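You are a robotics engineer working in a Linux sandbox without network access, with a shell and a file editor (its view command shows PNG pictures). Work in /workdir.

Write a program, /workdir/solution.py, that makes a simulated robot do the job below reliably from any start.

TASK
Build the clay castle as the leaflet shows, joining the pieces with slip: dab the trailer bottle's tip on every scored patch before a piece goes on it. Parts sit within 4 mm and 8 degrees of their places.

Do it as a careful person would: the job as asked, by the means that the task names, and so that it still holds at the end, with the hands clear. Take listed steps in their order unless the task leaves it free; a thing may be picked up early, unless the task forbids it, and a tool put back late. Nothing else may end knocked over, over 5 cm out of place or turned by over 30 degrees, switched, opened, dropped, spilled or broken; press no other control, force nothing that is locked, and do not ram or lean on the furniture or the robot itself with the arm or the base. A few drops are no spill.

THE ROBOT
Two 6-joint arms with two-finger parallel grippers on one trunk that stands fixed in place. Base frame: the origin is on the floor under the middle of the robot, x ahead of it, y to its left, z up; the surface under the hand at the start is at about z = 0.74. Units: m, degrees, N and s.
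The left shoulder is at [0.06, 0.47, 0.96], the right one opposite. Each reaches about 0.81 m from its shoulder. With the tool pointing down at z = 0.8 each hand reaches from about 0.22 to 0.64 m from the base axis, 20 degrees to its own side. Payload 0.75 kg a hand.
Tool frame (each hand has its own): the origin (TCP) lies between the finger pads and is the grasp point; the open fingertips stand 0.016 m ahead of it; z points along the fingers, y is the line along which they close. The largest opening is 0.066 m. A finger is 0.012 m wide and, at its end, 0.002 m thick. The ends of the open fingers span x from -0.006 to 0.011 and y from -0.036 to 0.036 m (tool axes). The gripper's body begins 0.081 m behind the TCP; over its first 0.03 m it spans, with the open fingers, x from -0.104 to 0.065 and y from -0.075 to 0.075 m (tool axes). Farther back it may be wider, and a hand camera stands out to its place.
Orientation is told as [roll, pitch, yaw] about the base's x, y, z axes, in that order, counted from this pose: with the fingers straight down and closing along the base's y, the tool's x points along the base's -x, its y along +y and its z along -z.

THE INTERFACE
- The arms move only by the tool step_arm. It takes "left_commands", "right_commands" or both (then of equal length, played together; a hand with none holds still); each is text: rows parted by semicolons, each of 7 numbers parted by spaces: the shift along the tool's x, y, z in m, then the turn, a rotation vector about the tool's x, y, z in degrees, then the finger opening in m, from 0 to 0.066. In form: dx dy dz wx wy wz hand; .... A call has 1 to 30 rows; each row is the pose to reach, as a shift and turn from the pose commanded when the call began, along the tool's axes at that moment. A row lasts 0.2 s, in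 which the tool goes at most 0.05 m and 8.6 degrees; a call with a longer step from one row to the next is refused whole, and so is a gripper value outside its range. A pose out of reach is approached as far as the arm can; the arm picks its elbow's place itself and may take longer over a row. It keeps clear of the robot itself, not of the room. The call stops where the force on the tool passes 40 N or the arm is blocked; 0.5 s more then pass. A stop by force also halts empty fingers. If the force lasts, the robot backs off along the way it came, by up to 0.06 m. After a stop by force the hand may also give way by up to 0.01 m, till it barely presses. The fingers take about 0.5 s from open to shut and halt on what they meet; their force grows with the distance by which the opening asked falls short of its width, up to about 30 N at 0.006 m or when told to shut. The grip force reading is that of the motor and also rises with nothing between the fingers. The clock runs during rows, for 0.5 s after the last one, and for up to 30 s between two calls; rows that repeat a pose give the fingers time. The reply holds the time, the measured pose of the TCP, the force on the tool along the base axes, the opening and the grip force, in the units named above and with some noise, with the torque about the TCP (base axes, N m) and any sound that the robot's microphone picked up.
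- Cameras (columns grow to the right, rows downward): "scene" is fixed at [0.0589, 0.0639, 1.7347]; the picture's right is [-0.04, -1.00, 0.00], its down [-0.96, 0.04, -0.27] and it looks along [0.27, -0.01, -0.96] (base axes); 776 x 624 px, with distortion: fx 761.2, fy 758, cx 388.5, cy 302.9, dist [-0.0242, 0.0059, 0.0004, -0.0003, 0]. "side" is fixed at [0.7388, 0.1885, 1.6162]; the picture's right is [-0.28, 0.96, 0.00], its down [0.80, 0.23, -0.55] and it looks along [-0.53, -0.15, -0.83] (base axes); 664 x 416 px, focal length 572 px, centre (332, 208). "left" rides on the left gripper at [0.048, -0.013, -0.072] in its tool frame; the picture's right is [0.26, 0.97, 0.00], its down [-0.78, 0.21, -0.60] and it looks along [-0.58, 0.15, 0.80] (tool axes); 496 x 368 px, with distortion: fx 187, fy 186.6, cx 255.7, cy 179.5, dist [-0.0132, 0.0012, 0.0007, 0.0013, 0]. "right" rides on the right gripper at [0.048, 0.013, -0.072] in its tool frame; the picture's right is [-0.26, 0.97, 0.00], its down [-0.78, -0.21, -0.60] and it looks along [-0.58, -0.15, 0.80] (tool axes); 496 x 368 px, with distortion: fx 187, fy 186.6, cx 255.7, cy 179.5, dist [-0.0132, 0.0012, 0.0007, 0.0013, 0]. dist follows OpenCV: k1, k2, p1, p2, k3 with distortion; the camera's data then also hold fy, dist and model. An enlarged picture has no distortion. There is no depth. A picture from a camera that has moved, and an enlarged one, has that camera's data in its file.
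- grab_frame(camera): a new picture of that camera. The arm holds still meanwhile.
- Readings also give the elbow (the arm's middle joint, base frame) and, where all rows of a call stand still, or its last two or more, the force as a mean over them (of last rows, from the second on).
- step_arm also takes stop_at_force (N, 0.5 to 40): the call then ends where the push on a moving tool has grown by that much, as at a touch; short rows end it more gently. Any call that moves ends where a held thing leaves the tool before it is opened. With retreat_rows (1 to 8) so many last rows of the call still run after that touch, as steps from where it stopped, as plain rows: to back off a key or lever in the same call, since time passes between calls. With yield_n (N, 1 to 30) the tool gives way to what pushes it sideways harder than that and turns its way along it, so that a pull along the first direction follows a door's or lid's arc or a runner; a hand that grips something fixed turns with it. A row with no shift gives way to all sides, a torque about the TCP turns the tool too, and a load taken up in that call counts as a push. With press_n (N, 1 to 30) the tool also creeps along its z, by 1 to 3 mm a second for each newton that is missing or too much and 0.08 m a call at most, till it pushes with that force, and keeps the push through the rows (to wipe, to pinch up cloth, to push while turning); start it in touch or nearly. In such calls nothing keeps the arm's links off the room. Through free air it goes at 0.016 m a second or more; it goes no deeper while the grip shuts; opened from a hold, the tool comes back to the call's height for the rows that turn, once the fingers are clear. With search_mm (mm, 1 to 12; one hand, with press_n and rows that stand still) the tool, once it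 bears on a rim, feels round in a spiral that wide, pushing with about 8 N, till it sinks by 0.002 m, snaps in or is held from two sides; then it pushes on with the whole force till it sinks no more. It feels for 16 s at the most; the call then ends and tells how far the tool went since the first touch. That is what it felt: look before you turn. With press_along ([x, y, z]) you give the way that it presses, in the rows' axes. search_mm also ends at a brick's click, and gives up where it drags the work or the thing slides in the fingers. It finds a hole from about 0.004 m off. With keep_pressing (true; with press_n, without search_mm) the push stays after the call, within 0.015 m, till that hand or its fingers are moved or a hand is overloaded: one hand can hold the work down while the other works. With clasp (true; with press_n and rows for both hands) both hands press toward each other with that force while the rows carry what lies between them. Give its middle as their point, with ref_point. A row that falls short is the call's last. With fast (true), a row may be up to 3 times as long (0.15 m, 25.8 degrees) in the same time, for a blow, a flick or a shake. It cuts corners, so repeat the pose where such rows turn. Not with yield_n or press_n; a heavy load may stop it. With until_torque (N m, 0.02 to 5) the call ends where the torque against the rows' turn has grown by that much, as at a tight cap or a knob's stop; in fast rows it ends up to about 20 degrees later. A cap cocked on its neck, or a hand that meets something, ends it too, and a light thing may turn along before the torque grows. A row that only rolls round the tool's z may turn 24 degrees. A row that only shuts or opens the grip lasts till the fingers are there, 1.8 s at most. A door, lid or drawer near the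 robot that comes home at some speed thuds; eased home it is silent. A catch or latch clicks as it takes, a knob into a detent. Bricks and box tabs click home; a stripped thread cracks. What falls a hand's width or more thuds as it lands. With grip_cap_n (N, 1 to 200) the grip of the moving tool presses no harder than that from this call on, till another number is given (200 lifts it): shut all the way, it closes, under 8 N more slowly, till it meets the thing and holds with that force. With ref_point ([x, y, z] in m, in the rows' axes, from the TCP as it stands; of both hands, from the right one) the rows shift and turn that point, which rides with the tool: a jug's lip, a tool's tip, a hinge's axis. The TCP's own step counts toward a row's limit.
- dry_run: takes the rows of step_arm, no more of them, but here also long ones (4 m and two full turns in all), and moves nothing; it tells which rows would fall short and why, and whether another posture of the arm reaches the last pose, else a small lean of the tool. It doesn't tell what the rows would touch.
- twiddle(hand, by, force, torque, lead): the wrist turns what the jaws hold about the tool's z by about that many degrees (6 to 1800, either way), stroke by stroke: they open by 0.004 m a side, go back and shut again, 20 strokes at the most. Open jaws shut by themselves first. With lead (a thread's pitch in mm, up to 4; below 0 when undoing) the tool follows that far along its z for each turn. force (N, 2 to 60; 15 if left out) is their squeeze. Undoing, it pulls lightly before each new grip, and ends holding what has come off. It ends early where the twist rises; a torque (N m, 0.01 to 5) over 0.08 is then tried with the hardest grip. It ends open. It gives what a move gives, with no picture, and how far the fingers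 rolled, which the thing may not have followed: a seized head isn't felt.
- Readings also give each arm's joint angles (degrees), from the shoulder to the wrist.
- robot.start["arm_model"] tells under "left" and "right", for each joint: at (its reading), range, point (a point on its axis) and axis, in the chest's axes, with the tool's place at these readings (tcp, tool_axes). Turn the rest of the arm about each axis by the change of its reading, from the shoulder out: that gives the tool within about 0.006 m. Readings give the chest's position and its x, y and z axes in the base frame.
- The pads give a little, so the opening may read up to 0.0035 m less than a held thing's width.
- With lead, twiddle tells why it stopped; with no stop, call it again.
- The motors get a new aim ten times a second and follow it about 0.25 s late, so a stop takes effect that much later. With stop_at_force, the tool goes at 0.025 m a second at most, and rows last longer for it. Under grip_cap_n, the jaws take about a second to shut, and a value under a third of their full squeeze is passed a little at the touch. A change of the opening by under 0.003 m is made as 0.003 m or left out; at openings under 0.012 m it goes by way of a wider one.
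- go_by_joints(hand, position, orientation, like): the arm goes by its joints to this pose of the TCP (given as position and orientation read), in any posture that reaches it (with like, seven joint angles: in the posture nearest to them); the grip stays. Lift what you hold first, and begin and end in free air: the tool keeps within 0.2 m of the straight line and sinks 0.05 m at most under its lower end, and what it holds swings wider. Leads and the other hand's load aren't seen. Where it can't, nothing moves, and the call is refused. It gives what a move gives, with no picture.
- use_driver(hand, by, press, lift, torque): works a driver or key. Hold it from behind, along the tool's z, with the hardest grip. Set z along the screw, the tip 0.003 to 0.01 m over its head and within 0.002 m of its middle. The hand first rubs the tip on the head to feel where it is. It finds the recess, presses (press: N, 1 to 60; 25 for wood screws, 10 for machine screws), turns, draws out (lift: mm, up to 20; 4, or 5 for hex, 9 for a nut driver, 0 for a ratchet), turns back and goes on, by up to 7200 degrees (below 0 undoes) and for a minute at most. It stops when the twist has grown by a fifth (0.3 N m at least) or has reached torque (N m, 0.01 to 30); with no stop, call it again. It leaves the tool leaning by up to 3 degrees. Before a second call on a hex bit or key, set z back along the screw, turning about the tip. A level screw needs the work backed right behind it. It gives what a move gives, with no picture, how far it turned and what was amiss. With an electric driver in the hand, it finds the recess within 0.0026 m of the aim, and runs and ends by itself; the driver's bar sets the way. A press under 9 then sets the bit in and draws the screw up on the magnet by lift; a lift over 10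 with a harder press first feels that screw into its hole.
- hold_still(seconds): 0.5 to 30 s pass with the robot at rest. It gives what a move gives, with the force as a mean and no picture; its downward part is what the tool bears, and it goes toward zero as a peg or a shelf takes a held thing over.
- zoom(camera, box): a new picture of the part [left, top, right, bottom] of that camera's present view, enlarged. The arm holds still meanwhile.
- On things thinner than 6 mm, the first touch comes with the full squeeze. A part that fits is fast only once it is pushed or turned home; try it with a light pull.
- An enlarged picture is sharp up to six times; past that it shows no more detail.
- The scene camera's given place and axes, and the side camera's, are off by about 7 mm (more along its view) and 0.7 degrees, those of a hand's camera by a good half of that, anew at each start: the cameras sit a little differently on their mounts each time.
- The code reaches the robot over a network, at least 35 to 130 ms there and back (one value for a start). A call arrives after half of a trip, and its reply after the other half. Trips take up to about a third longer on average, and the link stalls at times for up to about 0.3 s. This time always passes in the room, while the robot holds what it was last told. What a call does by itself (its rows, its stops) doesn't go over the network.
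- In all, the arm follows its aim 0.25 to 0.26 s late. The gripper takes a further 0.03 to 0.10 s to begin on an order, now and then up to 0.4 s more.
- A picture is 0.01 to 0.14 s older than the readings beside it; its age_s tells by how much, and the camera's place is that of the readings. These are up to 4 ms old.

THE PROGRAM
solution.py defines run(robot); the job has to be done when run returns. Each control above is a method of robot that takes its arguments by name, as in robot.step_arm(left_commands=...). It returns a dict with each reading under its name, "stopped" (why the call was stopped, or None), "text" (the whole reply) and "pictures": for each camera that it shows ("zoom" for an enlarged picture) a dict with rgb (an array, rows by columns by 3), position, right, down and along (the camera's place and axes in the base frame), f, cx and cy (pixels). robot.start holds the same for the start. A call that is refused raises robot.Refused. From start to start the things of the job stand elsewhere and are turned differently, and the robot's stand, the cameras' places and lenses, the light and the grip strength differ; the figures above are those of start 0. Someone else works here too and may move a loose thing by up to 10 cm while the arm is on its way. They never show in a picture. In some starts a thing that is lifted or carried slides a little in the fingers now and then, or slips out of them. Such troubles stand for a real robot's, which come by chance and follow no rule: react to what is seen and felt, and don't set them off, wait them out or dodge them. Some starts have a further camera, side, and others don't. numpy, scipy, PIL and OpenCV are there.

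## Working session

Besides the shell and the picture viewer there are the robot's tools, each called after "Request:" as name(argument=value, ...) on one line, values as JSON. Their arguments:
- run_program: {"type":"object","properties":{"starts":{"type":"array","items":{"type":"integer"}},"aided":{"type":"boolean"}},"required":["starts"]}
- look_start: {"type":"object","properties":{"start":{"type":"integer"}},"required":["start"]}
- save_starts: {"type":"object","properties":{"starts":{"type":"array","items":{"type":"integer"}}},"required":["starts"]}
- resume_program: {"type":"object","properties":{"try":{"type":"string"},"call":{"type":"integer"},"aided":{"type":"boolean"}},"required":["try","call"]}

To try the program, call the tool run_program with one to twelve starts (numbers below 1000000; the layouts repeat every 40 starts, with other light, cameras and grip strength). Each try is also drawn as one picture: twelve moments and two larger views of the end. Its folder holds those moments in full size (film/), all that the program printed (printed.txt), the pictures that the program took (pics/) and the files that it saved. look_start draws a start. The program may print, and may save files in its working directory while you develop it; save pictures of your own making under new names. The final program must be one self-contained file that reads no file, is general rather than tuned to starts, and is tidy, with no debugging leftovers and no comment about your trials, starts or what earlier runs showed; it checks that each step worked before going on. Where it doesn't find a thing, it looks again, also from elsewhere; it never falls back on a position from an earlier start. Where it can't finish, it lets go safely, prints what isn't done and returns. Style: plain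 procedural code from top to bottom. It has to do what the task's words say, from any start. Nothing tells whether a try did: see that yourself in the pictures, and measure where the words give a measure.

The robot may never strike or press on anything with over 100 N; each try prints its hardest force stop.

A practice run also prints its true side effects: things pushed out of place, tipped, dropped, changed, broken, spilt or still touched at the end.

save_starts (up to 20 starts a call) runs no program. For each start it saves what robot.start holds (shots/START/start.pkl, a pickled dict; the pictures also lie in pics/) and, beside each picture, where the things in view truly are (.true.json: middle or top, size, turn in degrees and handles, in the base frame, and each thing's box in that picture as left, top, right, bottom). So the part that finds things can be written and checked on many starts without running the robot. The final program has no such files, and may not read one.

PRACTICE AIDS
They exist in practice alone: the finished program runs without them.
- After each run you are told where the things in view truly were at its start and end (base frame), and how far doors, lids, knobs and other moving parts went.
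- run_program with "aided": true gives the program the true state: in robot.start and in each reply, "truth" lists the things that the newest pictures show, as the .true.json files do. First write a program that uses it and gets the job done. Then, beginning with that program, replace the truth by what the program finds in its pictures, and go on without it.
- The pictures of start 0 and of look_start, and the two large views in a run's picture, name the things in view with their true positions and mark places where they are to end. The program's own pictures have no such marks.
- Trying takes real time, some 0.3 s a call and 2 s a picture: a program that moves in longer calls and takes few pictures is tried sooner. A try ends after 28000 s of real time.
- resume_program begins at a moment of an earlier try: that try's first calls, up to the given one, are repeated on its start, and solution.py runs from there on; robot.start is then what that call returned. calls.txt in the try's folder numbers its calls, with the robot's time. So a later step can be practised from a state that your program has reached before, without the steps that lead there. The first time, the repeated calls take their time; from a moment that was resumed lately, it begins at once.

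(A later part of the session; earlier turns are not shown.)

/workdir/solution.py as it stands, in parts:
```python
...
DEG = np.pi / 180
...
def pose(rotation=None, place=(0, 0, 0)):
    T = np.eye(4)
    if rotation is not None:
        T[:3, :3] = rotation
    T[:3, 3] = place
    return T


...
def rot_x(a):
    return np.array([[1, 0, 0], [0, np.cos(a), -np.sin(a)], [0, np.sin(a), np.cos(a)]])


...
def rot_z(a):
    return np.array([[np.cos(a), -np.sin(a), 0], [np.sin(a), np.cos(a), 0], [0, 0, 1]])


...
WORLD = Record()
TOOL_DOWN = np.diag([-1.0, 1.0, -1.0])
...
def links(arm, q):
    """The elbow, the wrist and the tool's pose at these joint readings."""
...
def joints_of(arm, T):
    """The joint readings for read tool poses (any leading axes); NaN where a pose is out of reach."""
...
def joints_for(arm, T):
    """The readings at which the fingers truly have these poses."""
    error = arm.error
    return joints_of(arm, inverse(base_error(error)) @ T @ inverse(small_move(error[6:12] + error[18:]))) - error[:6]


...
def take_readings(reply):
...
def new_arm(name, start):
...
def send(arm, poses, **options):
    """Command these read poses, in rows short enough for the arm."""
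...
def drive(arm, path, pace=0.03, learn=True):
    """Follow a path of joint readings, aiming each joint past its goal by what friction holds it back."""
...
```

```bash
cd /workdir; cat dev/p3_survey.py dev/p4_arm.py dev/x1.py
```

```text
# ---------------------------------------------------------------- the table as the scene camera shows it

FINE, COARSE = 0.6 * MM, 1.2 * MM


def plan_view(eye, low, high, pixel):
    """An empty view from the eye straight down on the rectangle low..high of the board's level."""
    size = np.round((high - low)[::-1] / pixel).astype(int)
    centre = (high - eye[:2])[::-1] / pixel
    return make_view(np.zeros((size[1], size[0], 3), np.uint8), pose([[0, -1, 0], [-1, 0, 0], [0, 0, -1]], eye),
                     (eye[2] - BOARD_Z) / pixel, *centre)


def lens_of(view):
    return np.array([[view.f, 0, view.centre[0]], [0, view.f, view.centre[1]], [0, 0, 1]])


def paint(target, source, like=None):
    """Draw a view into another from the same place; with like, at that picture's exposure."""
    warp = lens_of(target) @ target.T[:3, :3].T @ source.T[:3, :3] @ np.linalg.inv(lens_of(source))
    size = tuple(int(n) for n in target.size)
    rgb = cv2.warpPerspective(source.rgb, warp, size, borderMode=cv2.BORDER_REPLICATE)
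    if like is None:
        target.rgb = rgb
        return
    inside = cv2.warpPerspective(np.full(source.rgb.shape[:2], 255, np.uint8), warp, size) == 255
    x, y, width, height = cv2.boundingRect(inside.astype(np.uint8))
    if width:
        part = np.s_[y:y + height, x:x + width]
        mask = inside[part][..., None]
        wanted, got = (cv2.blur(((image[part] + 1.0) * mask).astype(np.float32), (41, 41)) for image in (like, rgb))
        np.copyto(target.rgb[part], np.clip(rgb[part] * wanted / np.maximum(got, 1e-3), 0, 255), "unsafe", mask)


def find_board(picture):
    """The board's pose, from its outline in the whole scene picture."""
    view = plan_view(picture.T[:3, 3], np.array([0.0, -0.85]), np.array([0.85, 0.75]), 2.5 * MM)
    paint(view, picture)
    maps, best = edge_maps(view, 2), (0, None)
    for yaw in np.arange(-105, -74.9, 1.0) * DEG:
        board = body("board", pose(rot_z(yaw), (0.4, 0, TABLE_Z)))
        _, pixels, normals = edge_points(view, board, 8)
        places = np.array([(x, y, TABLE_Z) for x in np.arange(0.25, 0.6, 0.004) for y in np.arange(-0.3, 0.2, 0.004)])
        shifts = (project(view, places) - project(view, board.T[:3, 3])).astype(np.float32)
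        score = look_up(maps, direction_layer(normals), pixels[:, 0] + shifts[:, :1], pixels[:, 1] + shifts[:, 1:])
        ends = np.abs(normals[:, 0]) > 0.7
        far = ~ends & (pixels[:, 1] < pixels[:, 1].mean())
        score = score[:, ends].mean(1) + 0.8 * score[:, far].mean(1) + 0.4 * score[:, ~ends & ~far].mean(1)
        best = max(best, (score.max(), pose(rot_z(yaw), places[score.argmax()])), key=lambda b: b[0])
    return body("board", best[1])


def tile_boxes(picture, points):
    """Boxes, each a third of the picture wide and high, that cover these points."""
    size = picture.size // 3
    pixels = project(picture, points)
    pixels = pixels[((pixels > 0) & (pixels < picture.size)).all(1)]
    boxes = []
    while len(pixels):
        left = pixels[:, 0].min()
        top = pixels[pixels[:, 0] < left + size[0] - 16, 1].min()
        corner = np.clip(np.array([left, top], int) - 8, 0, picture.size - size)
        boxes.append([int(n) for n in (*corner, *(corner + size))])
        pixels = pixels[~((pixels >= corner) & (pixels <= corner + size)).all(1)]
    return boxes


def silhouette(view, things):
    mask = np.zeros(view.size[::-1], np.uint8)
    for thing in things:
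        for part in thing.shape.parts:
            hull = cv2.convexHull(np.round(8 * project(view, apply(thing.T, part.corners))).astype(np.int32))
            cv2.fillConvexPoly(mask, hull, 1, shift=3)
    return mask


def grown(mask, pixels):
    return cv2.dilate(mask, cv2.getStructuringElement(cv2.MORPH_ELLIPSE, (2 * pixels + 1,) * 2))


def clay_map(view, board):
    """How much each pixel of a plan view has the clay's colour and not that of the wood around it (0 to 1)."""
    bright, hue, blue = cv2.GaussianBlur(channels(view), (0, 0), 1.0).transpose(2, 0, 1)
    on_board = silhouette(view, [board]) > 0
    wood, clay = np.percentile(hue[on_board], [50, 94])
    sample = on_board & (hue > clay)
    dark = np.clip((np.median(bright[sample]) - 0.45 - bright) / 0.25, 0, 1)
    bluish = np.clip((blue - np.median(blue[sample]) - 0.06) / 0.06, 0, 1)
    hue = np.where(dark * bluish > 0.5, wood, hue)
    width = int(0.1 * view.f / (view.T[2, 3] - BOARD_Z))
    around = cv2.morphologyEx(cv2.blur(hue, (9, 9)), cv2.MORPH_OPEN, np.ones((width // 4, width), np.uint8))
    around = np.where(on_board, wood, np.maximum(around, wood))
    return np.clip((hue - around) / np.maximum(0.8 * (clay - around), 0.3 * (clay - wood)), 0, 1)


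def ground_at(board, point, margin=0.0):
    inside = np.abs(apply(inverse(board.T), point)[:2]) < board.shape.corners.max(0)[:2] - margin
    return BOARD_Z if inside.all() else TABLE_Z


def resting(kind, R, view, pixel, board):
    """The thing turned by R with its middle at this pixel and its lowest corner on the ground."""
    shape = SHAPES[kind]
    drop = -((shape.corners - shape.middle) @ R[2]).min()
    z = ground_at(board, onto_level(view, pixel, BOARD_Z + drop)) + drop
    return body(kind, pose(R, onto_level(view, pixel, z) - R @ shape.middle))


def lying_faces(kind):
    """The turns from upright that lay a thing flat in another way."""
    side, end, over = rot_x(90 * DEG), rot_y(90 * DEG), rot_x(180 * DEG)
    if "wall" in kind:
        return [side, end]
    return {"tower": [side], "bottle": [side], "roof": [over, side], "cone": [rot_x(124 * DEG)],
            "spire": [rot_x(126 * DEG)]}.get(kind, [])


def attitudes(kind, how):
    """Turns that cover the ways a thing can be "upright", "lying" flat or "leaning"."""
    shape = SHAPES[kind]
    if how == "upright":
        count = int(2 * np.pi * max(shape.radius, 0.03) / (5 * MM) / shape.turns) if shape.turns else 1
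        return [rot_z(2 * np.pi * k / count / max(shape.turns, 1)) for k in range(count)]
    box = kind not in ("roof", "spire", "cone", "bottle")
    if how == "lying":
        return [rot_z(yaw * DEG) @ R for R in lying_faces(kind) for yaw in range(0, 180 if box else 360, 9)]
    tilts = np.arange(15, 46 if kind == "turret" else 91 if box else 181, 15)
    rolls = {0: [0], 2: [0, 25, 65, 90, 115, 155], 4: [0, 30, 60]}[shape.turns]
    return [rot_z(yaw * DEG) @ rot_x(tilt * DEG) @ rot_z(roll * DEG) for tilt in tilts for roll in rolls
            for yaw in range(0, 180 if box and tilt == 90 else 360, 12)]


def seat_spread(thing, shift_mm, turn_deg):
    """How a thing can be off: along its support if it stands flat, else in any way."""
    if thing.flat:
        return spread([shift_mm, shift_mm, 0.15], [0.15, 0.15, turn_deg])
    return spread([shift_mm] * 3, [turn_deg] * 3)


def candidates(survey, kind, seed, how):
    """The best fitting poses of one kind of thing near a pixel of the coarse plan."""
    coarse, shape = survey.coarse, SHAPES[kind]
    reach = int(0.7 * shape.radius / COARSE) + 4
    shifts = np.mgrid[-reach:reach + 1:2, -reach:reach + 1:2].reshape(2, -1).T.astype(np.float32)
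    shifts = shifts[np.hypot(*shifts.T) <= reach]
    maps, rough = edge_maps(coarse, 2), []
    inner = shape.middle + 0.7 * (RNG.dirichlet(np.full(len(shape.corners), 1.5 / len(shape.corners)), 24)
                                  @ shape.corners - shape.middle)
    for R in attitudes(kind, how):
        thing = resting(kind, R, coarse, seed, survey.board)
        _, pixels, normals = edge_points(coarse, thing, max(4, 0.12 * shape.radius / COARSE), plain=True)
        if len(pixels) > 8:
            inside = project(coarse, apply(thing.T, inner)).astype(np.float32)
            score = look_up(maps, direction_layer(normals), pixels[:, 0] + shifts[:, :1],
                            pixels[:, 1] + shifts[:, 1:]).mean(1)
            if "stand" not in kind:
                score += 0.4 * look_up(survey.clay[None], 0, inside[:, 0] + shifts[:, :1],
                                       inside[:, 1] + shifts[:, 1:]).mean(1)
            rough.append((score.max(), R, seed + shifts[score.argmax()]))
    found = []
    for _, R, pixel in sorted(rough, key=lambda r: -r[0])[:12 if how == "leaning" else 3]:
        thing = resting(kind, R, coarse, pixel, survey.board)
        thing.flat = how != "leaning"
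        judge(survey, thing, seat_spread(thing, 2.0, 6.0))
        found.append(thing)
    return found


def judge(survey, thing, factor):
    """Fit a thing to the fine plan; score it by its edges and by how well it covers a clay-coloured area."""
    view = cropped(survey.fine, middle_of(thing), thing.shape.radius + 0.02, FINE)
    fit(view, [thing], [freedom([thing], factor)], [PLATFORM], survey.things, step=3)
    mask = silhouette(survey.coarse, [thing])
    x, y, width, height = cv2.boundingRect(mask)
    part = np.s_[max(y - 12, 0):y + height + 12, max(x - 12, 0):x + width + 12]
    mask, clay, rest = mask[part], survey.clay[part], survey.explained[part] == 0
    covered = clay[mask > 0].sum()
    beside = clay[(grown(mask, 8) > grown(mask, 1)) & rest].sum()
    colour = 0.4 * covered / max(mask.sum(), 1) + 0.3 * covered / max(covered + 2 * beside, 1)
    on_table = apply(inverse(survey.board.T), middle_of(thing))[1] > -0.125
    thing.score = on_table * (thing.match * thing.seen / (thing.seen + 8) + (0.6 if "stand" in thing.kind else colour))


def prepare_survey(fine, board, leaflet):
    small = cv2.resize(fine.rgb[:fine.size[1] // 2 * 2, :fine.size[0] // 2 * 2], None, fx=0.5, fy=0.5,
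                       interpolation=cv2.INTER_AREA)
    coarse = make_view(small, fine.T, fine.f / 2, *((fine.centre - 0.5) / 2))
    worked = body("board", board.T)
    worked.shape = solid([block((-520, 420), (-145, 225), (0, 9))])
    barred = grown(silhouette(coarse, [leaflet]), 2) | (1 - silhouette(coarse, [worked]))
    return Record(fine=fine, coarse=coarse, board=board, clay=clay_map(coarse, board), barred=barred,
                  explained=barred, things=[])


def accept(survey, thing):
    survey.things.append(thing)
    survey.explained = survey.explained | grown(silhouette(survey.coarse, [thing]), 2)


def seeds_of(survey):
    """Pixels in the clay-coloured areas that no thing explains yet, each with the size of its area."""
    mask = ((survey.clay > 0.5) & (survey.explained == 0)).astype(np.uint8)
    count, labels, stats, middles = cv2.connectedComponentsWithStats(cv2.morphologyEx(
        cv2.morphologyEx(mask, cv2.MORPH_CLOSE, np.ones((3, 3), np.uint8)), cv2.MORPH_OPEN, np.ones((4, 4), np.uint8)))
    seeds = []
    for label in range(1, count):
        area = stats[label, cv2.CC_STAT_AREA] * COARSE ** 2
        if area > 1.6e-4:
            seeds.append((middles[label], area))
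            depth = cv2.distanceTransform((labels == label).astype(np.uint8), cv2.DIST_L2, 3)
            for _ in range(min(int(area / 12e-4), 4)):
                cv2.circle(depth, tuple(int(n) for n in seeds[-1][0]), int(max(depth.max(), 0.022 / COARSE)), 0, -1)
                if depth.max() > 3:
                    seeds.append((np.array(cv2.minMaxLoc(depth)[3], float), area))
    return seeds


def detect(survey, missing):
    """Look for the missing kinds: first for clear cases that stand, then in any attitude. Gives the things found."""
    found, missing, tried = [], list(missing), {}
    for ways, enough in ((["upright"], 1.15), (["upright", "lying"], 1.1), (["upright", "lying", "leaning"], 1.1),
                         (["upright", "lying", "leaning"], 0.85)):
        pool = []
        for (seed, area), kind, how in itertools.product(seeds_of(survey) if missing else (), set(missing), ways):
            if area > 0.2 * SHAPES[kind].radius ** 2 and (how == "upright" or "stand" not in kind and kind != "floor"):
                key = (*seed.astype(int) // 3, kind, how)
                if key not in tried:
                    tried[key] = candidates(survey, kind, seed, how)
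                    for thing in tried[key]:
                        inland = ground_at(survey.board, middle_of(thing), 0.025) == BOARD_Z
                        thing.score += 0.1 * (how == "upright" and inland) - (how == "leaning") * (0.05 + 0.15 * inland)
                pool += tried[key]
        for thing in sorted(pool, key=lambda t: -t.score - 3 * t.shape.radius):
            mask = silhouette(survey.coarse, [thing]) > 0
            taken = (survey.explained > survey.barred)[mask].mean() if mask.any() else 1
            unsure = ground_at(survey.board, middle_of(thing), 0.015) != BOARD_Z and "leaning" not in ways
            if thing.kind in missing and thing.score > enough + 0.3 * unsure and taken < 0.45:
                accept(survey, thing)
                missing.remove(thing.kind)
                found.append(thing)
                thing.rivals = [t for t in sorted(pool, key=lambda t: -t.score) if t.kind == thing.kind
                                and np.linalg.norm(middle_of(t) - middle_of(thing)) < 0.02][:6]
    return found


# ---------------------------------------------------------------- the arms

WORLD = Record()
TOOL_DOWN = np.diag([-1.0, 1.0, -1.0])
UPPER_ARM = np.array([0.0596, 0, 0.3])
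FOREARM, WRIST_TO_TOOL, WIDEST = 0.3, 0.1997, 0.066
LOWEST = np.array([-120, -70, 36, -150, 18, -166]) * DEG
HIGHEST = np.array([120, 66, 160, 150, 116, 166]) * DEG
PLAY = np.array([0.26, 0.72, 0.55, 0.2, 0.2, 0.35]) * DEG
SAG = np.array([0.0, 0.9, 0.2, 0.0, 0.6, 0.0]) * DEG
FINEST = np.array([0.025, 0.03, 0.04, 0.09, 0.07, 0.25]) * DEG
ERROR_SPREAD = np.r_[np.array([1.2, 1.2, 1.2, 2.2, 2.2, 2.2]) * DEG, [1.5 * MM] * 3, [0.35 * DEG] * 3,
                     12 * MM, 12 * MM, 2 * MM, 0.15 * DEG, 0.15 * DEG, 0.8 * DEG, [0.9 * MM] * 3, [0.2 * DEG] * 3]


def shoulder_of(arm):
    return np.array([0.06, -0.47 * arm.side, 0.96])


def links(arm, q):
    """The elbow, the wrist and the tool's pose at these joint readings."""
    upper = rot_z(arm.side * q[0]) @ rot_y(q[1])
    lower = upper @ rot_y(q[2])
    R = lower @ rot_z(arm.side * q[3]) @ rot_y(q[4]) @ rot_z(arm.side * q[5])
    elbow = shoulder_of(arm) + upper @ UPPER_ARM
    wrist = elbow + FOREARM * lower[:, 2]
    return elbow, wrist, pose(R, wrist + WRIST_TO_TOOL * R[:, 2])


def joints_of(arm, T):
    """The joint readings for read tool poses (any leading axes); NaN where a pose is out of reach."""
    x, y, z = np.moveaxis(T[..., :3, 3] - WRIST_TO_TOOL * T[..., :3, 2] - shoulder_of(arm), -1, 0)
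    waist, out, upper = np.arctan2(y, x), np.hypot(x, y), np.linalg.norm(UPPER_ARM)
    cosine = (out * out + z * z - upper ** 2 - FOREARM ** 2) / (2 * upper * FOREARM)
    bend = np.arccos(np.where(np.abs(cosine) <= 1, cosine, np.nan))
    crank = np.arctan2(UPPER_ARM[0], UPPER_ARM[2])
    lean = np.arctan2(out, z) - np.arctan2(FOREARM * np.sin(bend), upper + FOREARM * np.cos(bend)) - crank
    pitch = (lean + bend + crank)[..., None]
    radial = np.cos(waist)[..., None] * T[..., 0, :3] + np.sin(waist)[..., None] * T[..., 1, :3]
    across = np.cos(waist)[..., None] * T[..., 1, :3] - np.sin(waist)[..., None] * T[..., 0, :3]
    under = np.cos(pitch) * radial - np.sin(pitch) * T[..., 2, :3]
    along = np.sin(pitch) * radial + np.cos(pitch) * T[..., 2, :3]
    return np.stack([arm.side * waist, lean, bend + crank, arm.side * np.arctan2(across[..., 2], under[..., 2]),
                     np.arccos(np.clip(along[..., 2], -1, 1)),
                     arm.side * np.arctan2(along[..., 1], -along[..., 0])], -1)


def small_move(twist):
    return pose(rot_about(twist[3:]), twist[:3])


def base_error(error):
    return twisted(np.eye(4), error[12:18], np.array([0.4, 0, BOARD_Z]))


def tool_at(arm, q=None, error=None):
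    """Where the fingers truly are at these readings. The error holds offsets of the joints, of the tool,
    of the base against the scene picture, and a rest that is true only near the last look."""
    q = arm.q if q is None else q
    error = arm.error if error is None else error
    return base_error(error) @ links(arm, q + error[:6])[2] @ small_move(error[6:12] + error[18:])


def joints_for(arm, T):
    """The readings at which the fingers truly have these poses."""
    error = arm.error
    return joints_of(arm, inverse(base_error(error)) @ T @ inverse(small_move(error[6:12] + error[18:]))) - error[:6]


def joint_room(q):
    """How far the nearest joint is from the end of its useful range (below 0: out of reach)."""
    return np.nan_to_num(np.minimum(q - LOWEST, HIGHEST - q).min(-1), nan=-1.0)


def read_pose(reply, arm):
    R = Rotation.from_euler("xyz", reply[arm.name + "_orientation"], degrees=True).as_matrix()
    return pose(R @ TOOL_DOWN, reply[arm.name + "_position"])


def take_readings(reply):
    WORLD.time = reply["t"]
    for arm in WORLD.arms:
        arm.q = joints_of(arm, read_pose(reply, arm))
        if np.isnan(arm.q).any():
            arm.q = np.delete(np.array(reply[arm.name + "_joint angles"], float), 2) * DEG
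        arm.opening = reply[arm.name + "_opening"]
        arm.force = np.array(reply[arm.name + "_ft_force"], float)


def new_arm(name, start):
    arm = Record(name=name, side=1.0 if name == "right" else -1.0, asked=WIDEST, held=None, grip=None,
                 error=np.zeros(24), doubt=np.diag(ERROR_SPREAD ** 2), last_look=None,
                 way=np.zeros(6), lag=np.zeros(6), play=np.ones(6))
    tool = read_pose(start, arm)
    arm.command = pose(TOOL_DOWN if np.trace(TOOL_DOWN @ tool[:3, :3]) > 2.99 else tool[:3, :3],
                       tool[:3, 3] + 0.005 * UP)
    arm.lens = view_of(start["pictures"][name])
    arm.mount = inverse(tool) @ arm.lens.T
    return arm


def send(arm, poses, **options):
    """Command these read poses, in rows short enough for the arm."""
    rows = []
    for T in poses:
        last = rows[-1] if rows else arm.command
        twist = twist_between(last, T)
        count = int(max(np.linalg.norm(twist[:3]) / 0.048, np.linalg.norm(twist[3:]) / (8.3 * DEG))) + 1
        rows += [twisted(last, twist * k / count, last[:3, 3]) for k in range(1, count + 1)]
    for first in range(0, len(rows), 30):
        steps = [inverse(arm.command) @ T for T in rows[first:first + 30]]
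        text = ";".join(" ".join(f"{n:.6f}" for n in (*S[:3, 3], *rot_vector(S[:3, :3]) / DEG, arm.asked))
                        for S in steps)
        reply = WORLD.robot.step_arm(**{arm.name + "_commands": text}, **options)
        take_readings(reply)
        arm.command = arm.command @ steps[-1]
        arm.command[:3, :3] = Rotation.from_matrix(arm.command[:3, :3]).as_matrix()
        if reply["stopped"] or "out of reach" in reply["text"]:
            if reply["stopped"]:
                arm.command = read_pose(reply, arm)
            else:
                arm.command = links(arm, arm.q - expected_lag(arm, arm.q, arm.way))[2]
            arm.way = np.zeros(6)
            raise Trouble(f"the {arm.name} arm stopped: {reply['stopped'] or 'out of reach'}")


def play_of(arm, q):
    """Half the dead band of each joint; the shoulder's grows with the weight it bears."""
    load = np.linalg.norm((links(arm, q)[1] - shoulder_of(arm))[:2]) / 0.47
    return PLAY * arm.play * [1, load, 1, 1, 1, 1], SAG * [1, 1.6 * load - 0.6, 1, 1, 1, 1]


def expected_lag(arm, q, way):
    play, sag = play_of(arm, q)
    return arm.lag + sag - way * play


def drive(arm, path, pace=0.03, learn=True):
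    """Follow a path of joint readings, aiming each joint past its goal by what friction holds it back."""
    before, way_before = arm.q, arm.way
    aim, last, way, poses = joints_of(arm, arm.command), arm.q, arm.way, []
    moved = np.zeros(6, bool)
    for goal in path:
        twist = twist_between(links(arm, last)[2], links(arm, goal)[2])
        count = int(max(np.linalg.norm(twist[:3]) / pace, np.linalg.norm(twist[3:]) / (4 * pace),
                        np.abs(goal - last).max() / (4 * pace))) + 1
        moving = np.abs(goal - last) > FINEST * np.where(np.sign(goal - last) == way, 0.3, 1)
        way = np.where(moving, np.sign(goal - last), way)
        for k in range(1, count + 1):
            q = last + (goal - last) * k / count
            aim = np.where(moving | np.isnan(aim), q - expected_lag(arm, q, way), aim)
            poses.append(links(arm, aim)[2])
        last, moved = np.where(moving, goal, last), moved | moving
    arm.way = way
    send(arm, poses + poses[-1:])
    if learn:
        surprise = np.where(moved, arm.q - aim - expected_lag(arm, arm.q, way), 0)
        turned = (way * way_before < 0) & (np.abs(arm.q - before).max() < 5 * DEG)
        arm.play = np.clip(arm.play - turned * 0.3 * way * surprise / PLAY, 0.4, 2.0)
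        arm.lag = arm.lag + np.where(moved, arm.q - aim - expected_lag(arm, arm.q, way), 0)


def set_fingers(arm, opening):
    arm.asked = float(np.clip(opening, 0, WIDEST))
    send(arm, [arm.command])
def run(robot):
    WORLD.robot=robot;WORLD.arms=[new_arm(n,robot.start) for n in('left','right')];take_readings(robot.start)
    L,R=WORLD.arms;log=[]
    drive(L,[joints_for(L,pose(TOOL_DOWN,(0.3,0.6,1.0)))],0.04)
    def step(T,tag):
        q=joints_for(R,T);drive(R,[q]);tw=twist_between(T,tool_at(R));log.append((tag,tw,(R.q-q)/DEG,R.play.copy(),R.way.copy(),R.force.copy()))
    for p,o in (((.45,-.15,.97),(0,0,30)),((.50,-.02,.96),(25,-10,0)),((.33,-.36,.96),(0,0,-20)),((.42,-.1,.96),(15,-15,90))):
        T=pose(rot_x(o[0]*DEG)@rot_y(o[1]*DEG)@rot_z(o[2]*DEG)@TOOL_DOWN,p)
        step(T,'far');step(T,'fix1');step(T,'fix2')
        for k in range(2):
            for d,tag in ((-15,'down1'),(-15,'down2'),(-10,'down3')): T=shifted(T,UP*d*MM);step(T,tag)
            for j in range(2): T=shifted(T,np.r_[RNG.normal(0,1.2,2),0]*MM);step(T,'side');step(T,'sidefix')
            for j in range(3): T=shifted(T,-UP*1.5*MM);step(T,'creep%d'%j)
            T=shifted(T,UP*10*MM);step(T,'up');T=shifted(T,UP*34.5*MM);step(T,'up2')
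    import pickle;pickle.dump(log,open('log.pkl','wb'))
```

```bash
cd /workdir; cat dev/dbg.py dev/data.py show.py mont.py; cat /tmp/t11.py; cat /tmp/t14.py; cat /tmp/t11.out | cut -c1-220 | head -120
```

```text
import sys,os,glob,pickle,json,time
sys.path.insert(0,'/workdir');sys.path.insert(0,'/workdir/dev')
for _f in sorted(glob.glob('/workdir/dev/p[0-9]_*.py')): exec(compile(open(_f).read(),_f,'exec'))
from mont import mont
from data import load
np.set_printoptions(precision=3,suppress=True,linewidth=200)
NAMES={'castle floor':'floor','gate wall':'gate wall','window wall':'window wall','short wall':'short wall','round tower':'tower','cone roof':'cone','battlement roof':'roof','square turret':'turret','pyramid spire':'spire','slip trailer bottle':'bottle','trailer stand':'stand','clay pieces board':'board'}
def truth_bodies(ts,all=False):
    out={}
    for t in ts:
        if t['name'] in NAMES and (all or t['tilt']<3):
            k=NAMES[t['name']];R=rot_z(t['yaw']*DEG);b=body(k,pose(R,np.array(t['centre'])-R@SHAPES[k].middle));b.tilt=t['tilt'];b.c=np.array(t['centre'])
            if t['tilt']<3: b.T[2,3]=t['foot_top_z'][0]
            out[(k,tuple(np.round(t['centre'],2)))]=b
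    return list(out.values())
def draw(view,things,k=2,screens=(),step=3,box=None,gamma=0.8,color=(0,0,255)):
    im=cv2.resize((255*(view.rgb[...,::-1]/255.)**gamma).astype(np.uint8),None,fx=k,fy=k,interpolation=cv2.INTER_CUBIC)
    for t in things:
        for u in edge_points(view,t,step,things,screens)[1]:
            cv2.circle(im,tuple(np.round(((u+.5)*k-.5)*4).astype(int)),3,color,-1,cv2.LINE_AA,2)
    if box: im=im[int(box[1]*k):int(box[3]*k),int(box[0]*k):int(box[2]*k)]
    return im
def mosaic_of(s):
    log=load(s)[0];raw=view_of(log[0]['pic']);board=find_board(raw)
    c=board.T[:2,3];m=plan_view(raw.T[:3,3],c-[0.2,0.42],c+[0.32,0.56],0.6*MM);paint(m,raw);like=m.rgb.copy()
    for e in log:
        if e['tag']=='tile': paint(m,view_of(e['pic']),like)
    allt={}
    for e in log:
        for t in e['truth'] or []: allt[t['name'],tuple(np.round(t['centre'],2))]=t
    return m,board,list(allt.values())
import pickle,glob,numpy as np,cv2
def load(s):
    d=sorted(glob.glob(f'/workdir/runs/*_start{s}/moves.pkl'))[-1][:-9]
    return pickle.load(open(d+'log.pkl','rb')),pickle.load(open(d+'moves.pkl','rb'))
def stitch(log,k=3.0):
    raw=log[0]['pic'];H,W=raw['rgb'].shape[:2]
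    out=dict(raw);out['f']=out['fy']=raw['f']*k;out['cx']=raw['cx']*k;out['cy']=raw['cy']*k;out['dist']=np.zeros(5)
    im=np.zeros((int(H*k),int(W*k),3),np.uint8)
    for e in log:
        if e['tag']!='tile': continue
        p=e['pic'];s=out['f']/p['f']
        M=np.array([[s,0,out['cx']-s*p['cx']],[0,s,out['cy']-s*p['cy']]])
        cv2.warpAffine(p['rgb'],M,im.shape[1::-1],im,cv2.INTER_LINEAR,cv2.BORDER_TRANSPARENT)
    out['rgb']=im
    return out
import sys,glob
from mont import *
d=sorted(glob.glob('runs/%03d_*'%int(sys.argv[1])))[0]
f=sorted(x for x in glob.glob(d+'/pics/*.png') if not x.split('/')[-1].startswith('000_'))
sel=f if len(sys.argv)<3 or sys.argv[2]=='all' else eval('[f[i] for i in %s]'%sys.argv[2])
ims=[]
W=int(sys.argv[4]) if len(sys.argv)>4 else 496
for x in sel:
    im=cv2.imread(x);s=W/im.shape[1];im=cv2.resize(im,None,fx=s,fy=s,interpolation=cv2.INTER_AREA if s<1 else cv2.INTER_CUBIC)
    cv2.putText(im,'%d %s'%(f.index(x),x.split('/')[-1][:-4]),(4,14),0,0.45,(0,255,255),1);ims.append(im)
mont(ims,'/tmp/a.png',int(sys.argv[3]) if len(sys.argv)>3 else 4);print(len(f))
import sys,cv2,numpy as np
def mont(files,out,cols,scale=1.0,crop=None):
    ims=[]
    for f in files:
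        im=cv2.imread(f) if isinstance(f,str) else f
        if im is None: im=np.zeros((100,100,3),np.uint8)
        if crop: im=im[crop[1]:crop[3],crop[0]:crop[2]]
        if scale!=1: im=cv2.resize(im,None,fx=scale,fy=scale,interpolation=cv2.INTER_AREA if scale<1 else cv2.INTER_CUBIC)
        ims.append(im)
    h=max(i.shape[0] for i in ims);w=max(i.shape[1] for i in ims)
    rows=(len(ims)+cols-1)//cols
    M=np.zeros((rows*h,cols*w,3),np.uint8)
    for k,i in enumerate(ims):
        M[k//cols*h:k//cols*h+i.shape[0],k%cols*w:k%cols*w+i.shape[1]]=i
    cv2.imwrite(out,M)
exec(open('/workdir/dev/dbg.py').read())
def first(s):
    m,b,ts=mosaic_of(s);t0=time.time()
    for k in (1,.5): mb=fit(m,[b],[freedom(None,k*spread([2,2,10],[.6,.6,.5]),pivot=middle_of(b))],[PLATFORM],step=5)
    lf=body('leaflet',b.T@pose(None,(0.025,0.1535,0)))
    v=cropped(m,middle_of(lf),0.35,1.5*MM)
    ml=fit(v,[lf],[freedom([lf],spread([6,15,0],[0,0,1.5]),pivot=lf.T[:3,3].copy())],step=4)
    sv=prepare_survey(m,b,lf)
    F=detect(sv,['floor','bottle in stand','window wall','window wall','short wall','short wall','roof','turret','spire','tower','tower','cone','cone'])
    TB=truth_bodies(ts,True);tb=[t for t in TB if t.kind=='board'][0];off=tb.c-middle_of(b);off[2]=0
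    line='%d board %.2f leaf %.2f n=%d %.0fs '%(s,mb,ml,len(F),time.time()-t0)
    for f in F:
        k=f.kind.replace('bottle in ','');c=[t for t in TB if t.kind.replace('gate','window')==k]
        p=middle_of(f)+off
        if k=='stand': p[2]=0.786
        t=min(c,key=lambda t:np.linalg.norm(t.c-p));d=(p-t.c)*1000
        if np.linalg.norm(d)>6 or f.score<1.1 or not f.flat or t.tilt>2: line+='\n    %s %.2f d %s tilt %.0f/%.0f'%(k,f.score,d.round(0),tilt_of(f.T)/DEG,t.tilt)
    print(line,flush=True)
    for f in F: f.known=False
    cv2.imwrite('/tmp/det%d.png'%s,draw(m,F,1,step=5))
    pickle.dump((b.T,lf.T,[(f.kind,f.T,f.flat) for f in F]),open('/tmp/det%d.pkl'%s,'wb'))
if __name__=='__main__':
    from multiprocessing import Pool
    Pool(2).map(first,[int(a) for a in sys.argv[1:]] or (4,9,19,35,0,2,6,8,11,12,16,20,22,24,27,28),1)
import pickle,glob,numpy as np
np.set_printoptions(precision=2,suppress=True,linewidth=200)
n=sorted(glob.glob('runs/*'))[-1][:8]
for f in glob.glob(n+'*/log.pkl'):
    L=pickle.load(open(f,'rb'));print(f,'play',L[-1][3])
    for tag in dict.fromkeys(l[0] for l in L):
        E=np.array([l[1] for l in L if l[0]==tag]);Q=np.array([l[2]*l[4] for l in L if l[0]==tag])
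        print('%-8s'%tag,'xy rms %.2f max %.2f z rms %.2f rot %.2f'%(np.sqrt((E[:,:2]**2).sum(1).mean())*1e3,np.hypot(*E[:,:2].T).max()*1e3,np.sqrt((E[:,2]**2).mean())*1e3,np.sqrt((E[:,3:]**2).sum(1).mean())*57.3),'over',Q.mean(0),Q.std(0))
4 board 0.94 leaf 0.35 n=13 25s 
    short wall 1.47 d [-1.  1. -0.] tilt 90/90
    turret 1.32 d [3. 2. 1.] tilt 4/90
    tower 1.27 d [-0.  2. -1.] tilt 1/0
9 board 0.91 leaf 0.33 n=13 27s 
    short wall 1.12 d [ 3.  3. -8.] tilt 90/107
19 board 0.94 leaf 0.39 n=13 31s 
    tower 1.42 d [ 4. -3.  4.] tilt 69/69
    short wall 1.37 d [ 3. -3. -3.] tilt 55/54
    turret 1.28 d [8. 1. 3.] tilt 13/90
35 board 0.80 leaf 0.37 n=13 35s 
    short wall 1.42 d [ 1. -5.  7.] tilt 77/102
    short wall 1.30 d [ 6.  2. -0.] tilt 90/90
0 board 0.85 leaf 0.35 n=13 28s 
2 board 0.93 leaf 0.32 n=13 41s 
    turret 1.39 d [ 0.  1. -2.] tilt 20/22
6 board 0.96 leaf 0.33 n=13 22s 
    turret 1.35 d [ 1. -0. -2.] tilt 33/34
8 board 0.71 leaf 0.50 n=13 25s 
    tower 1.41 d [ 2. -1. -2.] tilt 79/99
11 board 0.92 leaf 0.33 n=13 44s 
    tower 1.36 d [-0. -0. -0.] tilt 43/44
12 board 0.93 leaf 0.37 n=13 32s 
    tower 1.35 d [-0.  0. -0.] tilt 90/90
    tower 1.27 d [ 0.  1. -1.] tilt 1/0
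16 board 0.83 leaf 0.34 n=13 25s 
    tower 1.41 d [-0.  0. -1.] tilt 90/90
20 board 0.91 leaf 0.37 n=13 49s 
    tower 1.33 d [ 1.  0. -2.] tilt 80/99
22 board 0.89 leaf 0.33 n=13 36s 
    tower 1.26 d [ 0.  0. -0.] tilt 0/0
    tower 1.26 d [ 1.  0. -3.] tilt 91/93
24 board 0.85 leaf 0.35 n=13 31s 
    tower 1.44 d [ 1.  1. -3.] tilt 88/91
    tower 1.40 d [-1.  0. -1.] tilt 90/90
27 board 0.95 leaf 0.31 n=13 54s 
    tower 1.26 d [ 4. -2. -2.] tilt 93/91
    turret 1.18 d [ 6. -2.  3.] tilt 8/90
28 board 0.72 leaf 0.56 n=13 42s 
    tower 1.41 d [ 0.  1. -2.] tilt 81/98
    short wall 1.36 d [-0.  0. -0.] tilt 90/90
```

View /workdir/start0/pics/000_scene.png

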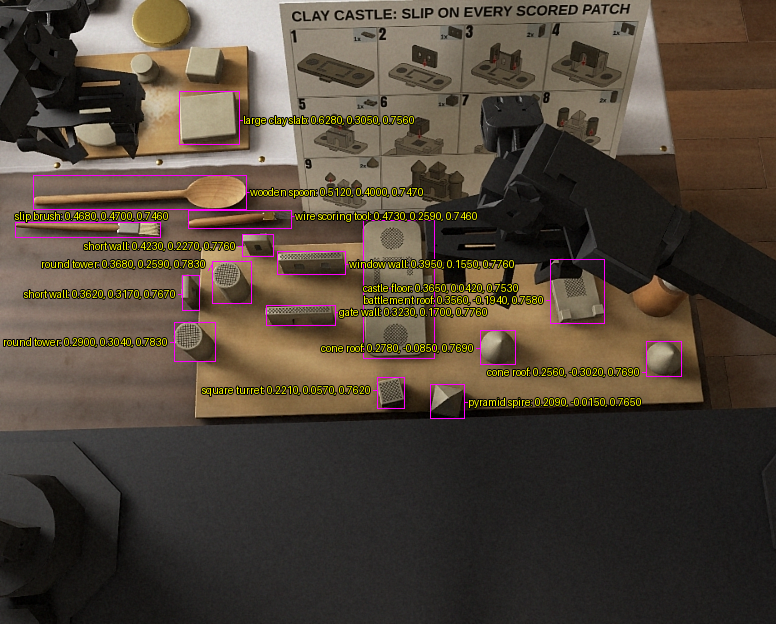

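```bash
cd /workdir; python3 /tmp/t14.py; cat dev/k0.py; cat runs/021_start3/calls.txt | head -20 | cut -c1-400; ls runs/021_start3
```

```text
runs/021_start47/log.pkl play [0.77 1.   0.61 0.43 0.4  0.4 ]
far      xy rms 2.29 max 3.61 z rms 1.24 rot 0.40 over [ 0.09  0.29  0.61 -0.06 -0.19  0.02] [0.03 0.31 0.53 0.12 0.49 0.08]
fix1     xy rms 1.33 max 1.82 z rms 1.32 rot 0.29 over [0.03 0.11 0.35 0.03 0.29 0.28] [0.11 0.17 0.38 0.22 0.29 0.15]
fix2     xy rms 1.35 max 1.92 z rms 0.37 rot 0.35 over [-0.02 -0.11 -0.06  0.21  0.05 -0.03] [0.06 0.15 0.25 0.09 0.21 0.21]
down1    xy rms 0.89 max 1.30 z rms 1.14 rot 0.31 over [ 0.03 -0.14  0.24  0.04  0.27  0.08] [0.07 0.15 0.28 0.16 0.18 0.12]
down2    xy rms 0.84 max 1.40 z rms 1.31 rot 0.30 over [ 0.02  0.11 -0.27  0.01 -0.23  0.09] [0.13 0.15 0.14 0.16 0.12 0.17]
down3    xy rms 0.95 max 1.97 z rms 0.55 rot 0.30 over [ 0.02  0.03 -0.06  0.06 -0.01  0.07] [0.09 0.16 0.27 0.13 0.29 0.19]
side     xy rms 0.97 max 1.51 z rms 1.38 rot 0.35 over [ 0.04  0.03 -0.01  0.08 -0.02  0.12] [0.1  0.17 0.25 0.21 0.2  0.2 ]
sidefix  xy rms 0.99 max 1.73 z rms 0.72 rot 0.34 over [0.   0.09 0.09 0.13 0.13 0.09] [0.09 0.09 0.16 0.18 0.22 0.19]
creep0   xy rms 1.29 max 2.12 z rms 1.64 rot 0.49 over [-0.    0.04  0.07  0.05  0.34  0.1 ] [0.06 0.24 0.25 0.17 0.26 0.16]
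creep1   xy rms 0.96 max 1.63 z rms 1.24 rot 0.42 over [ 0.06  0.05 -0.01  0.14  0.07  0.1 ] [0.09 0.19 0.18 0.22 0.27 0.22]
creep2   xy rms 0.85 max 1.29 z rms 1.51 rot 0.43 over [0.02 0.08 0.   0.19 0.08 0.17] [0.1  0.13 0.14 0.23 0.25 0.23]
up       xy rms 1.47 max 2.52 z rms 1.02 rot 0.39 over [ 0.04  0.1  -0.21  0.12  0.02  0.1 ] [0.08 0.14 0.38 0.19 0.32 0.13]
up2      xy rms 1.23 max 1.65 z rms 0.43 rot 0.33 over [-0.03  0.04 -0.01  0.04 -0.08 -0.02] [0.12 0.17 0.2  0.09 0.15 0.18]
runs/021_start3/log.pkl play [0.96 1.12 0.78 0.4  0.63 0.89]
far      xy rms 3.23 max 4.34 z rms 2.27 rot 0.56 over [ 0.16  0.   -0.04 -0.02 -0.46  0.11] [0.13 0.32 0.41 0.05 0.21 0.26]
fix1     xy rms 2.27 max 3.67 z rms 1.67 rot 0.38 over [ 0.1  -0.05  0.12  0.09  0.01  0.21] [0.2  0.08 0.37 0.22 0.14 0.19]
fix2     xy rms 2.16 max 3.61 z rms 1.15 rot 0.42 over [-0.    0.16  0.2   0.17  0.27  0.03] [0.25 0.13 0.21 0.1  0.22 0.22]
down1    xy rms 1.22 max 1.80 z rms 1.12 rot 0.31 over [-0.03 -0.06  0.01  0.1  -0.05  0.1 ] [0.09 0.18 0.29 0.14 0.32 0.12]
down2    xy rms 1.13 max 1.94 z rms 0.84 rot 0.24 over [-0.02  0.03 -0.01  0.07  0.12  0.04] [0.1  0.11 0.25 0.11 0.22 0.13]
down3    xy rms 1.06 max 1.75 z rms 1.02 rot 0.35 over [ 0.03 -0.06  0.02  0.02 -0.06  0.17] [0.08 0.25 0.42 0.17 0.35 0.25]
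side     xy rms 1.28 max 2.42 z rms 1.52 rot 0.47 over [0.01 0.02 0.03 0.12 0.14 0.08] [0.11 0.16 0.28 0.16 0.31 0.21]
sidefix  xy rms 1.58 max 3.34 z rms 1.47 rot 0.51 over [0.02 0.07 0.15 0.05 0.25 0.08] [0.13 0.17 0.3  0.13 0.35 0.27]
creep0   xy rms 1.37 max 2.46 z rms 1.51 rot 0.51 over [0.03 0.12 0.07 0.1  0.1  0.15] [0.1  0.22 0.4  0.2  0.34 0.21]
creep1   xy rms 1.31 max 3.11 z rms 2.08 rot 0.39 over [ 0.02 -0.04  0.01  0.03 -0.03  0.1 ] [0.05 0.23 0.46 0.1  0.23 0.2 ]
creep2   xy rms 1.43 max 2.60 z rms 1.79 rot 0.40 over [0.01 0.1  0.16 0.07 0.2  0.04] [0.08 0.11 0.33 0.18 0.22 0.19]
up       xy rms 1.50 max 2.73 z rms 1.03 rot 0.38 over [ 0.01 -0.05  0.11  0.03  0.21  0.18] [0.1  0.19 0.32 0.14 0.24 0.19]
up2      xy rms 1.55 max 3.23 z rms 1.94 rot 0.27 over [ 0.03  0.12 -0.28 -0.05 -0.17 -0.01] [0.08 0.26 0.62 0.12 0.45 0.2 ]
import numpy as np, cv2, pickle, time
from scipy.spatial.transform import Rotation as Rot
np.set_printoptions(precision=4,suppress=True,linewidth=200)
R0=np.diag([-1.,1,-1])
SIDE={'left':-1.0,'right':1.0}
def pose(R=None,p=(0,0,0)):
    T=np.eye(4)
    if R is not None: T[:3,:3]=R
    T[:3,3]=p
    return T
def inv(T): return pose(T[:3,:3].T,-T[:3,:3].T@T[:3,3])
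def rx(a): c,s=np.cos(a),np.sin(a); return np.array([[1,0,0],[0,c,-s],[0,s,c]])
def ry(a): c,s=np.cos(a),np.sin(a); return np.array([[c,0,s],[0,1,0],[-s,0,c]])
def rz(a): c,s=np.cos(a),np.sin(a); return np.array([[c,-s,0],[s,c,0],[0,0,1]])
def rot_of(o): return Rot.from_euler('xyz',o,degrees=True).as_matrix()@R0
def P(p,o=(0,0,0)): return pose(rot_of(o),p)
def shoulder(h): return np.array([0.06,-0.47*SIDE[h],0.96])
def fk(h,q):
    s=SIDE[h]
    A=rz(s*q[0]);B=A@ry(q[1]);C=B@ry(q[2]);R=C@rz(s*q[3])@ry(q[4])@rz(s*q[5])
    return pose(R,shoulder(h)+B@[0.0596,0,0.3]+C@[0,0,0.3]+R@[0,0,0.1997])
def ik(h,T):
    s=SIDE[h];w=T[:3,3]-T[:3,2]*0.1997-shoulder(h)
    a=np.arctan2(w[1],w[0]);r=np.hypot(w[0],w[1]);D=np.hypot(r,w[2])
    l1=np.hypot(0.0596,0.3);o=np.arctan2(0.0596,0.3)
    c=(D*D-l1*l1-0.09)/(2*l1*0.3)
    if abs(c)>1: return None
    e=np.arccos(c)
    q2=np.arctan2(r,w[2])-np.arctan2(0.3*np.sin(e),l1+0.3*np.cos(e))-o
    q3=e+o
    M=(rz(a)@ry(q2+q3)).T@T[:3,:3]
    return np.array([s*a,q2,q3,s*np.arctan2(M[1,2],M[0,2]),np.arccos(M[2,2]),s*np.arctan2(M[2,1],-M[2,0])])
def meas(r,h): return P(r[h+'_position'],r[h+'_orientation'])
def joints(r,h): return np.radians(np.delete(np.array(r[h+'_joint angles'],float),2))
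class S: pass
def init(robot):
    S.robot=robot;S.r=robot.start
    S.cmd={h:pose(R0,np.array(S.r[h+'_position'])+[0,0,0.005]) for h in SIDE}
    S.open={h:0.066 for h in SIDE};S.log=[]
def send(h,Ts,op=None,**kw):
    if op is not None: S.open[h]=op
    I=inv(S.cmd[h]);rows=[]
    for T in Ts:
        D=I@T
        rows.append(' '.join('%.5f'%v for v in [*D[:3,3],*Rot.from_matrix(D[:3,:3]).as_rotvec(degrees=True),S.open[h]]))
    S.r=S.robot.step_arm(**{h+'_commands':';'.join(rows)},**kw)
    S.cmd[h]=Ts[-1].copy()
    if S.r['stopped']:
        print('STOP',S.r['stopped']); S.cmd[h]=meas(S.r,h)
    return S.r
def line(A,B,ds=0.03,da=6):
    w=Rot.from_matrix(A[:3,:3].T@B[:3,:3]).as_rotvec()
    n=int(max(1,np.ceil(np.linalg.norm(B[:3,3]-A[:3,3])/ds),np.ceil(np.degrees(np.linalg.norm(w))/da)))
    return [pose(A[:3,:3]@Rot.from_rotvec(w*k/n).as_matrix(),A[:3,3]+(B[:3,3]-A[:3,3])*k/n) for k in range(1,n+1)]
def go(h,T,op=None,ds=0.03,da=6,**kw):
    L=line(S.cmd[h],T,ds,da)
    for i in range(0,len(L),30): r=send(h,L[i:i+30],op,**kw)
    return r
def rep(h,tag=''):
    M=meas(S.r,h);C=S.cmd[h]
    print(tag,'t %.1f'%S.r['t'],'dp',np.round((M[:3,3]-C[:3,3])*1000,1),'dq',np.round(np.degrees(joints(S.r,h)-ik(h,C)),2),'F',S.r[h+'_ft_force'],'op',S.r[h+'_opening'],S.r[h+'_grip_force'])
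def shot(cam,box=None,tag=''):
    r=S.robot.grab_frame(camera=cam) if box is None else S.robot.zoom(camera=cam,box=[int(b) for b in box])
    p=r['pictures'][cam if box is None else 'zoom']
    S.log.append(dict(tag=tag,cam=cam,box=box,pic=p,r={k:v for k,v in S.r.items() if k!='pictures'},truth=r.get('truth')))
    return p
def save(): pickle.dump(S.log,open('log.pkl','wb'))
def proj(p,X):
    d=np.asarray(X,float)-p['position'];z=d@p['along']
    return np.stack([p['cx']+p['f']*(d@p['right'])/z,p['cy']+p['f']*(d@p['down'])/z],-1)
def zoom_at(X,half=65,tag='',cam='scene'):
    u=proj(S.robot.start['pictures'][cam],X)
    return shot(cam,[u[0]-half,u[1]-half*0.8,u[0]+half,u[1]+half*0.8],tag)
def settle(h,T,n=2):
    go(h,T)
    for i in range(n):
        M=meas(S.r,h)
        C=S.cmd[h].copy();C[:3,3]+=T[:3,3]-M[:3,3];C[:3,:3]=T[:3,:3]@M[:3,:3].T@C[:3,:3]
        go(h,C)
def grip(h,op,**kw): return send(h,[S.cmd[h]],op,**kw)
def shift(h,d,**kw):
    C=S.cmd[h].copy();C[:3,3]+=d
    return go(h,C,**kw)
def goj(h,q,op=None):
    q0=ik(h,S.cmd[h]);n=int(np.ceil(np.abs(q-q0).max()/np.radians(3.5)))+1
    L=[fk(h,q0+(q-q0)*k/n) for k in range(1,n+1)]
    for i in range(0,n,30): r=send(h,L[i:i+30],op)
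    return r
1 4.6 s step_arm
2 6.9 s step_arm
3 7.9 s step_arm
4 8.9 s step_arm
5 9.9 s step_arm
6 10.9 s step_arm
7 12.0 s step_arm
8 13.0 s step_arm
9 14.0 s step_arm
10 15.0 s step_arm
11 16.1 s step_arm
12 17.2 s step_arm
13 18.2 s step_arm
14 19.2 s step_arm
15 20.2 s step_arm
16 21.4 s step_arm
17 22.5 s step_arm
18 23.5 s step_arm
19 24.5 s step_arm
20 25.6 s step_arm
calls.txt
film
film.png
log.pkl
pics
printed.txt
solution.py
```

```bash
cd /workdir
cat > dev/x2.py <<'EOF'
def run(robot):
    WORLD.robot=robot;WORLD.arms=[new_arm(n,robot.start) for n in('left','right')];take_readings(robot.start)
    L,R=WORLD.arms;log=[]
    drive(L,[joints_for(L,pose(TOOL_DOWN,(0.3,0.6,1.0)))],0.04)
    T=pose(rot_x(20*DEG)@rot_z(30*DEG)@TOOL_DOWN,(.45,-.1,.95))
    drive(R,[joints_for(R,T)])
    aim=joints_of(R,R.command)
    def step(d,tag,n=1):
        nonlocal aim
        aim=aim+np.asarray(d)*DEG
        send(R,[links(R,aim)[2]]*n);log.append((tag,WORLD.time,aim/DEG,R.q/DEG,R.force.copy()))
    one=np.ones(6)
    step(-3*one,'pre')
    for k in range(4): step(0*one,'rest')
    for k in range(12): step(-0.1*one,'all')
    for k in range(30): step(0.1*one,'all')
    for k in range(25): step(-0.1*one,'all')
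    for k in range(3): step(0*one,'rest')
    for d in (-.3,-.3,-1,-1,-.3,-.1,-3,-.1,-.3,-1): step(d*one,'size');step(0*one,'rest')
    for d in (3,.3,.3,1,1,.3,.1,3,.1,.3,1): step(d*one,'size');step(0*one,'rest')
    for j in (2,4,1):
        for k in range(16): step(-0.15*np.eye(6)[j],'j%d'%j)
    import pickle;pickle.dump(log,open('log.pkl','wb'))
EOF
cat dev/p[1-4]_*.py dev/x2.py > solution.py
```

```text
(no output)
```

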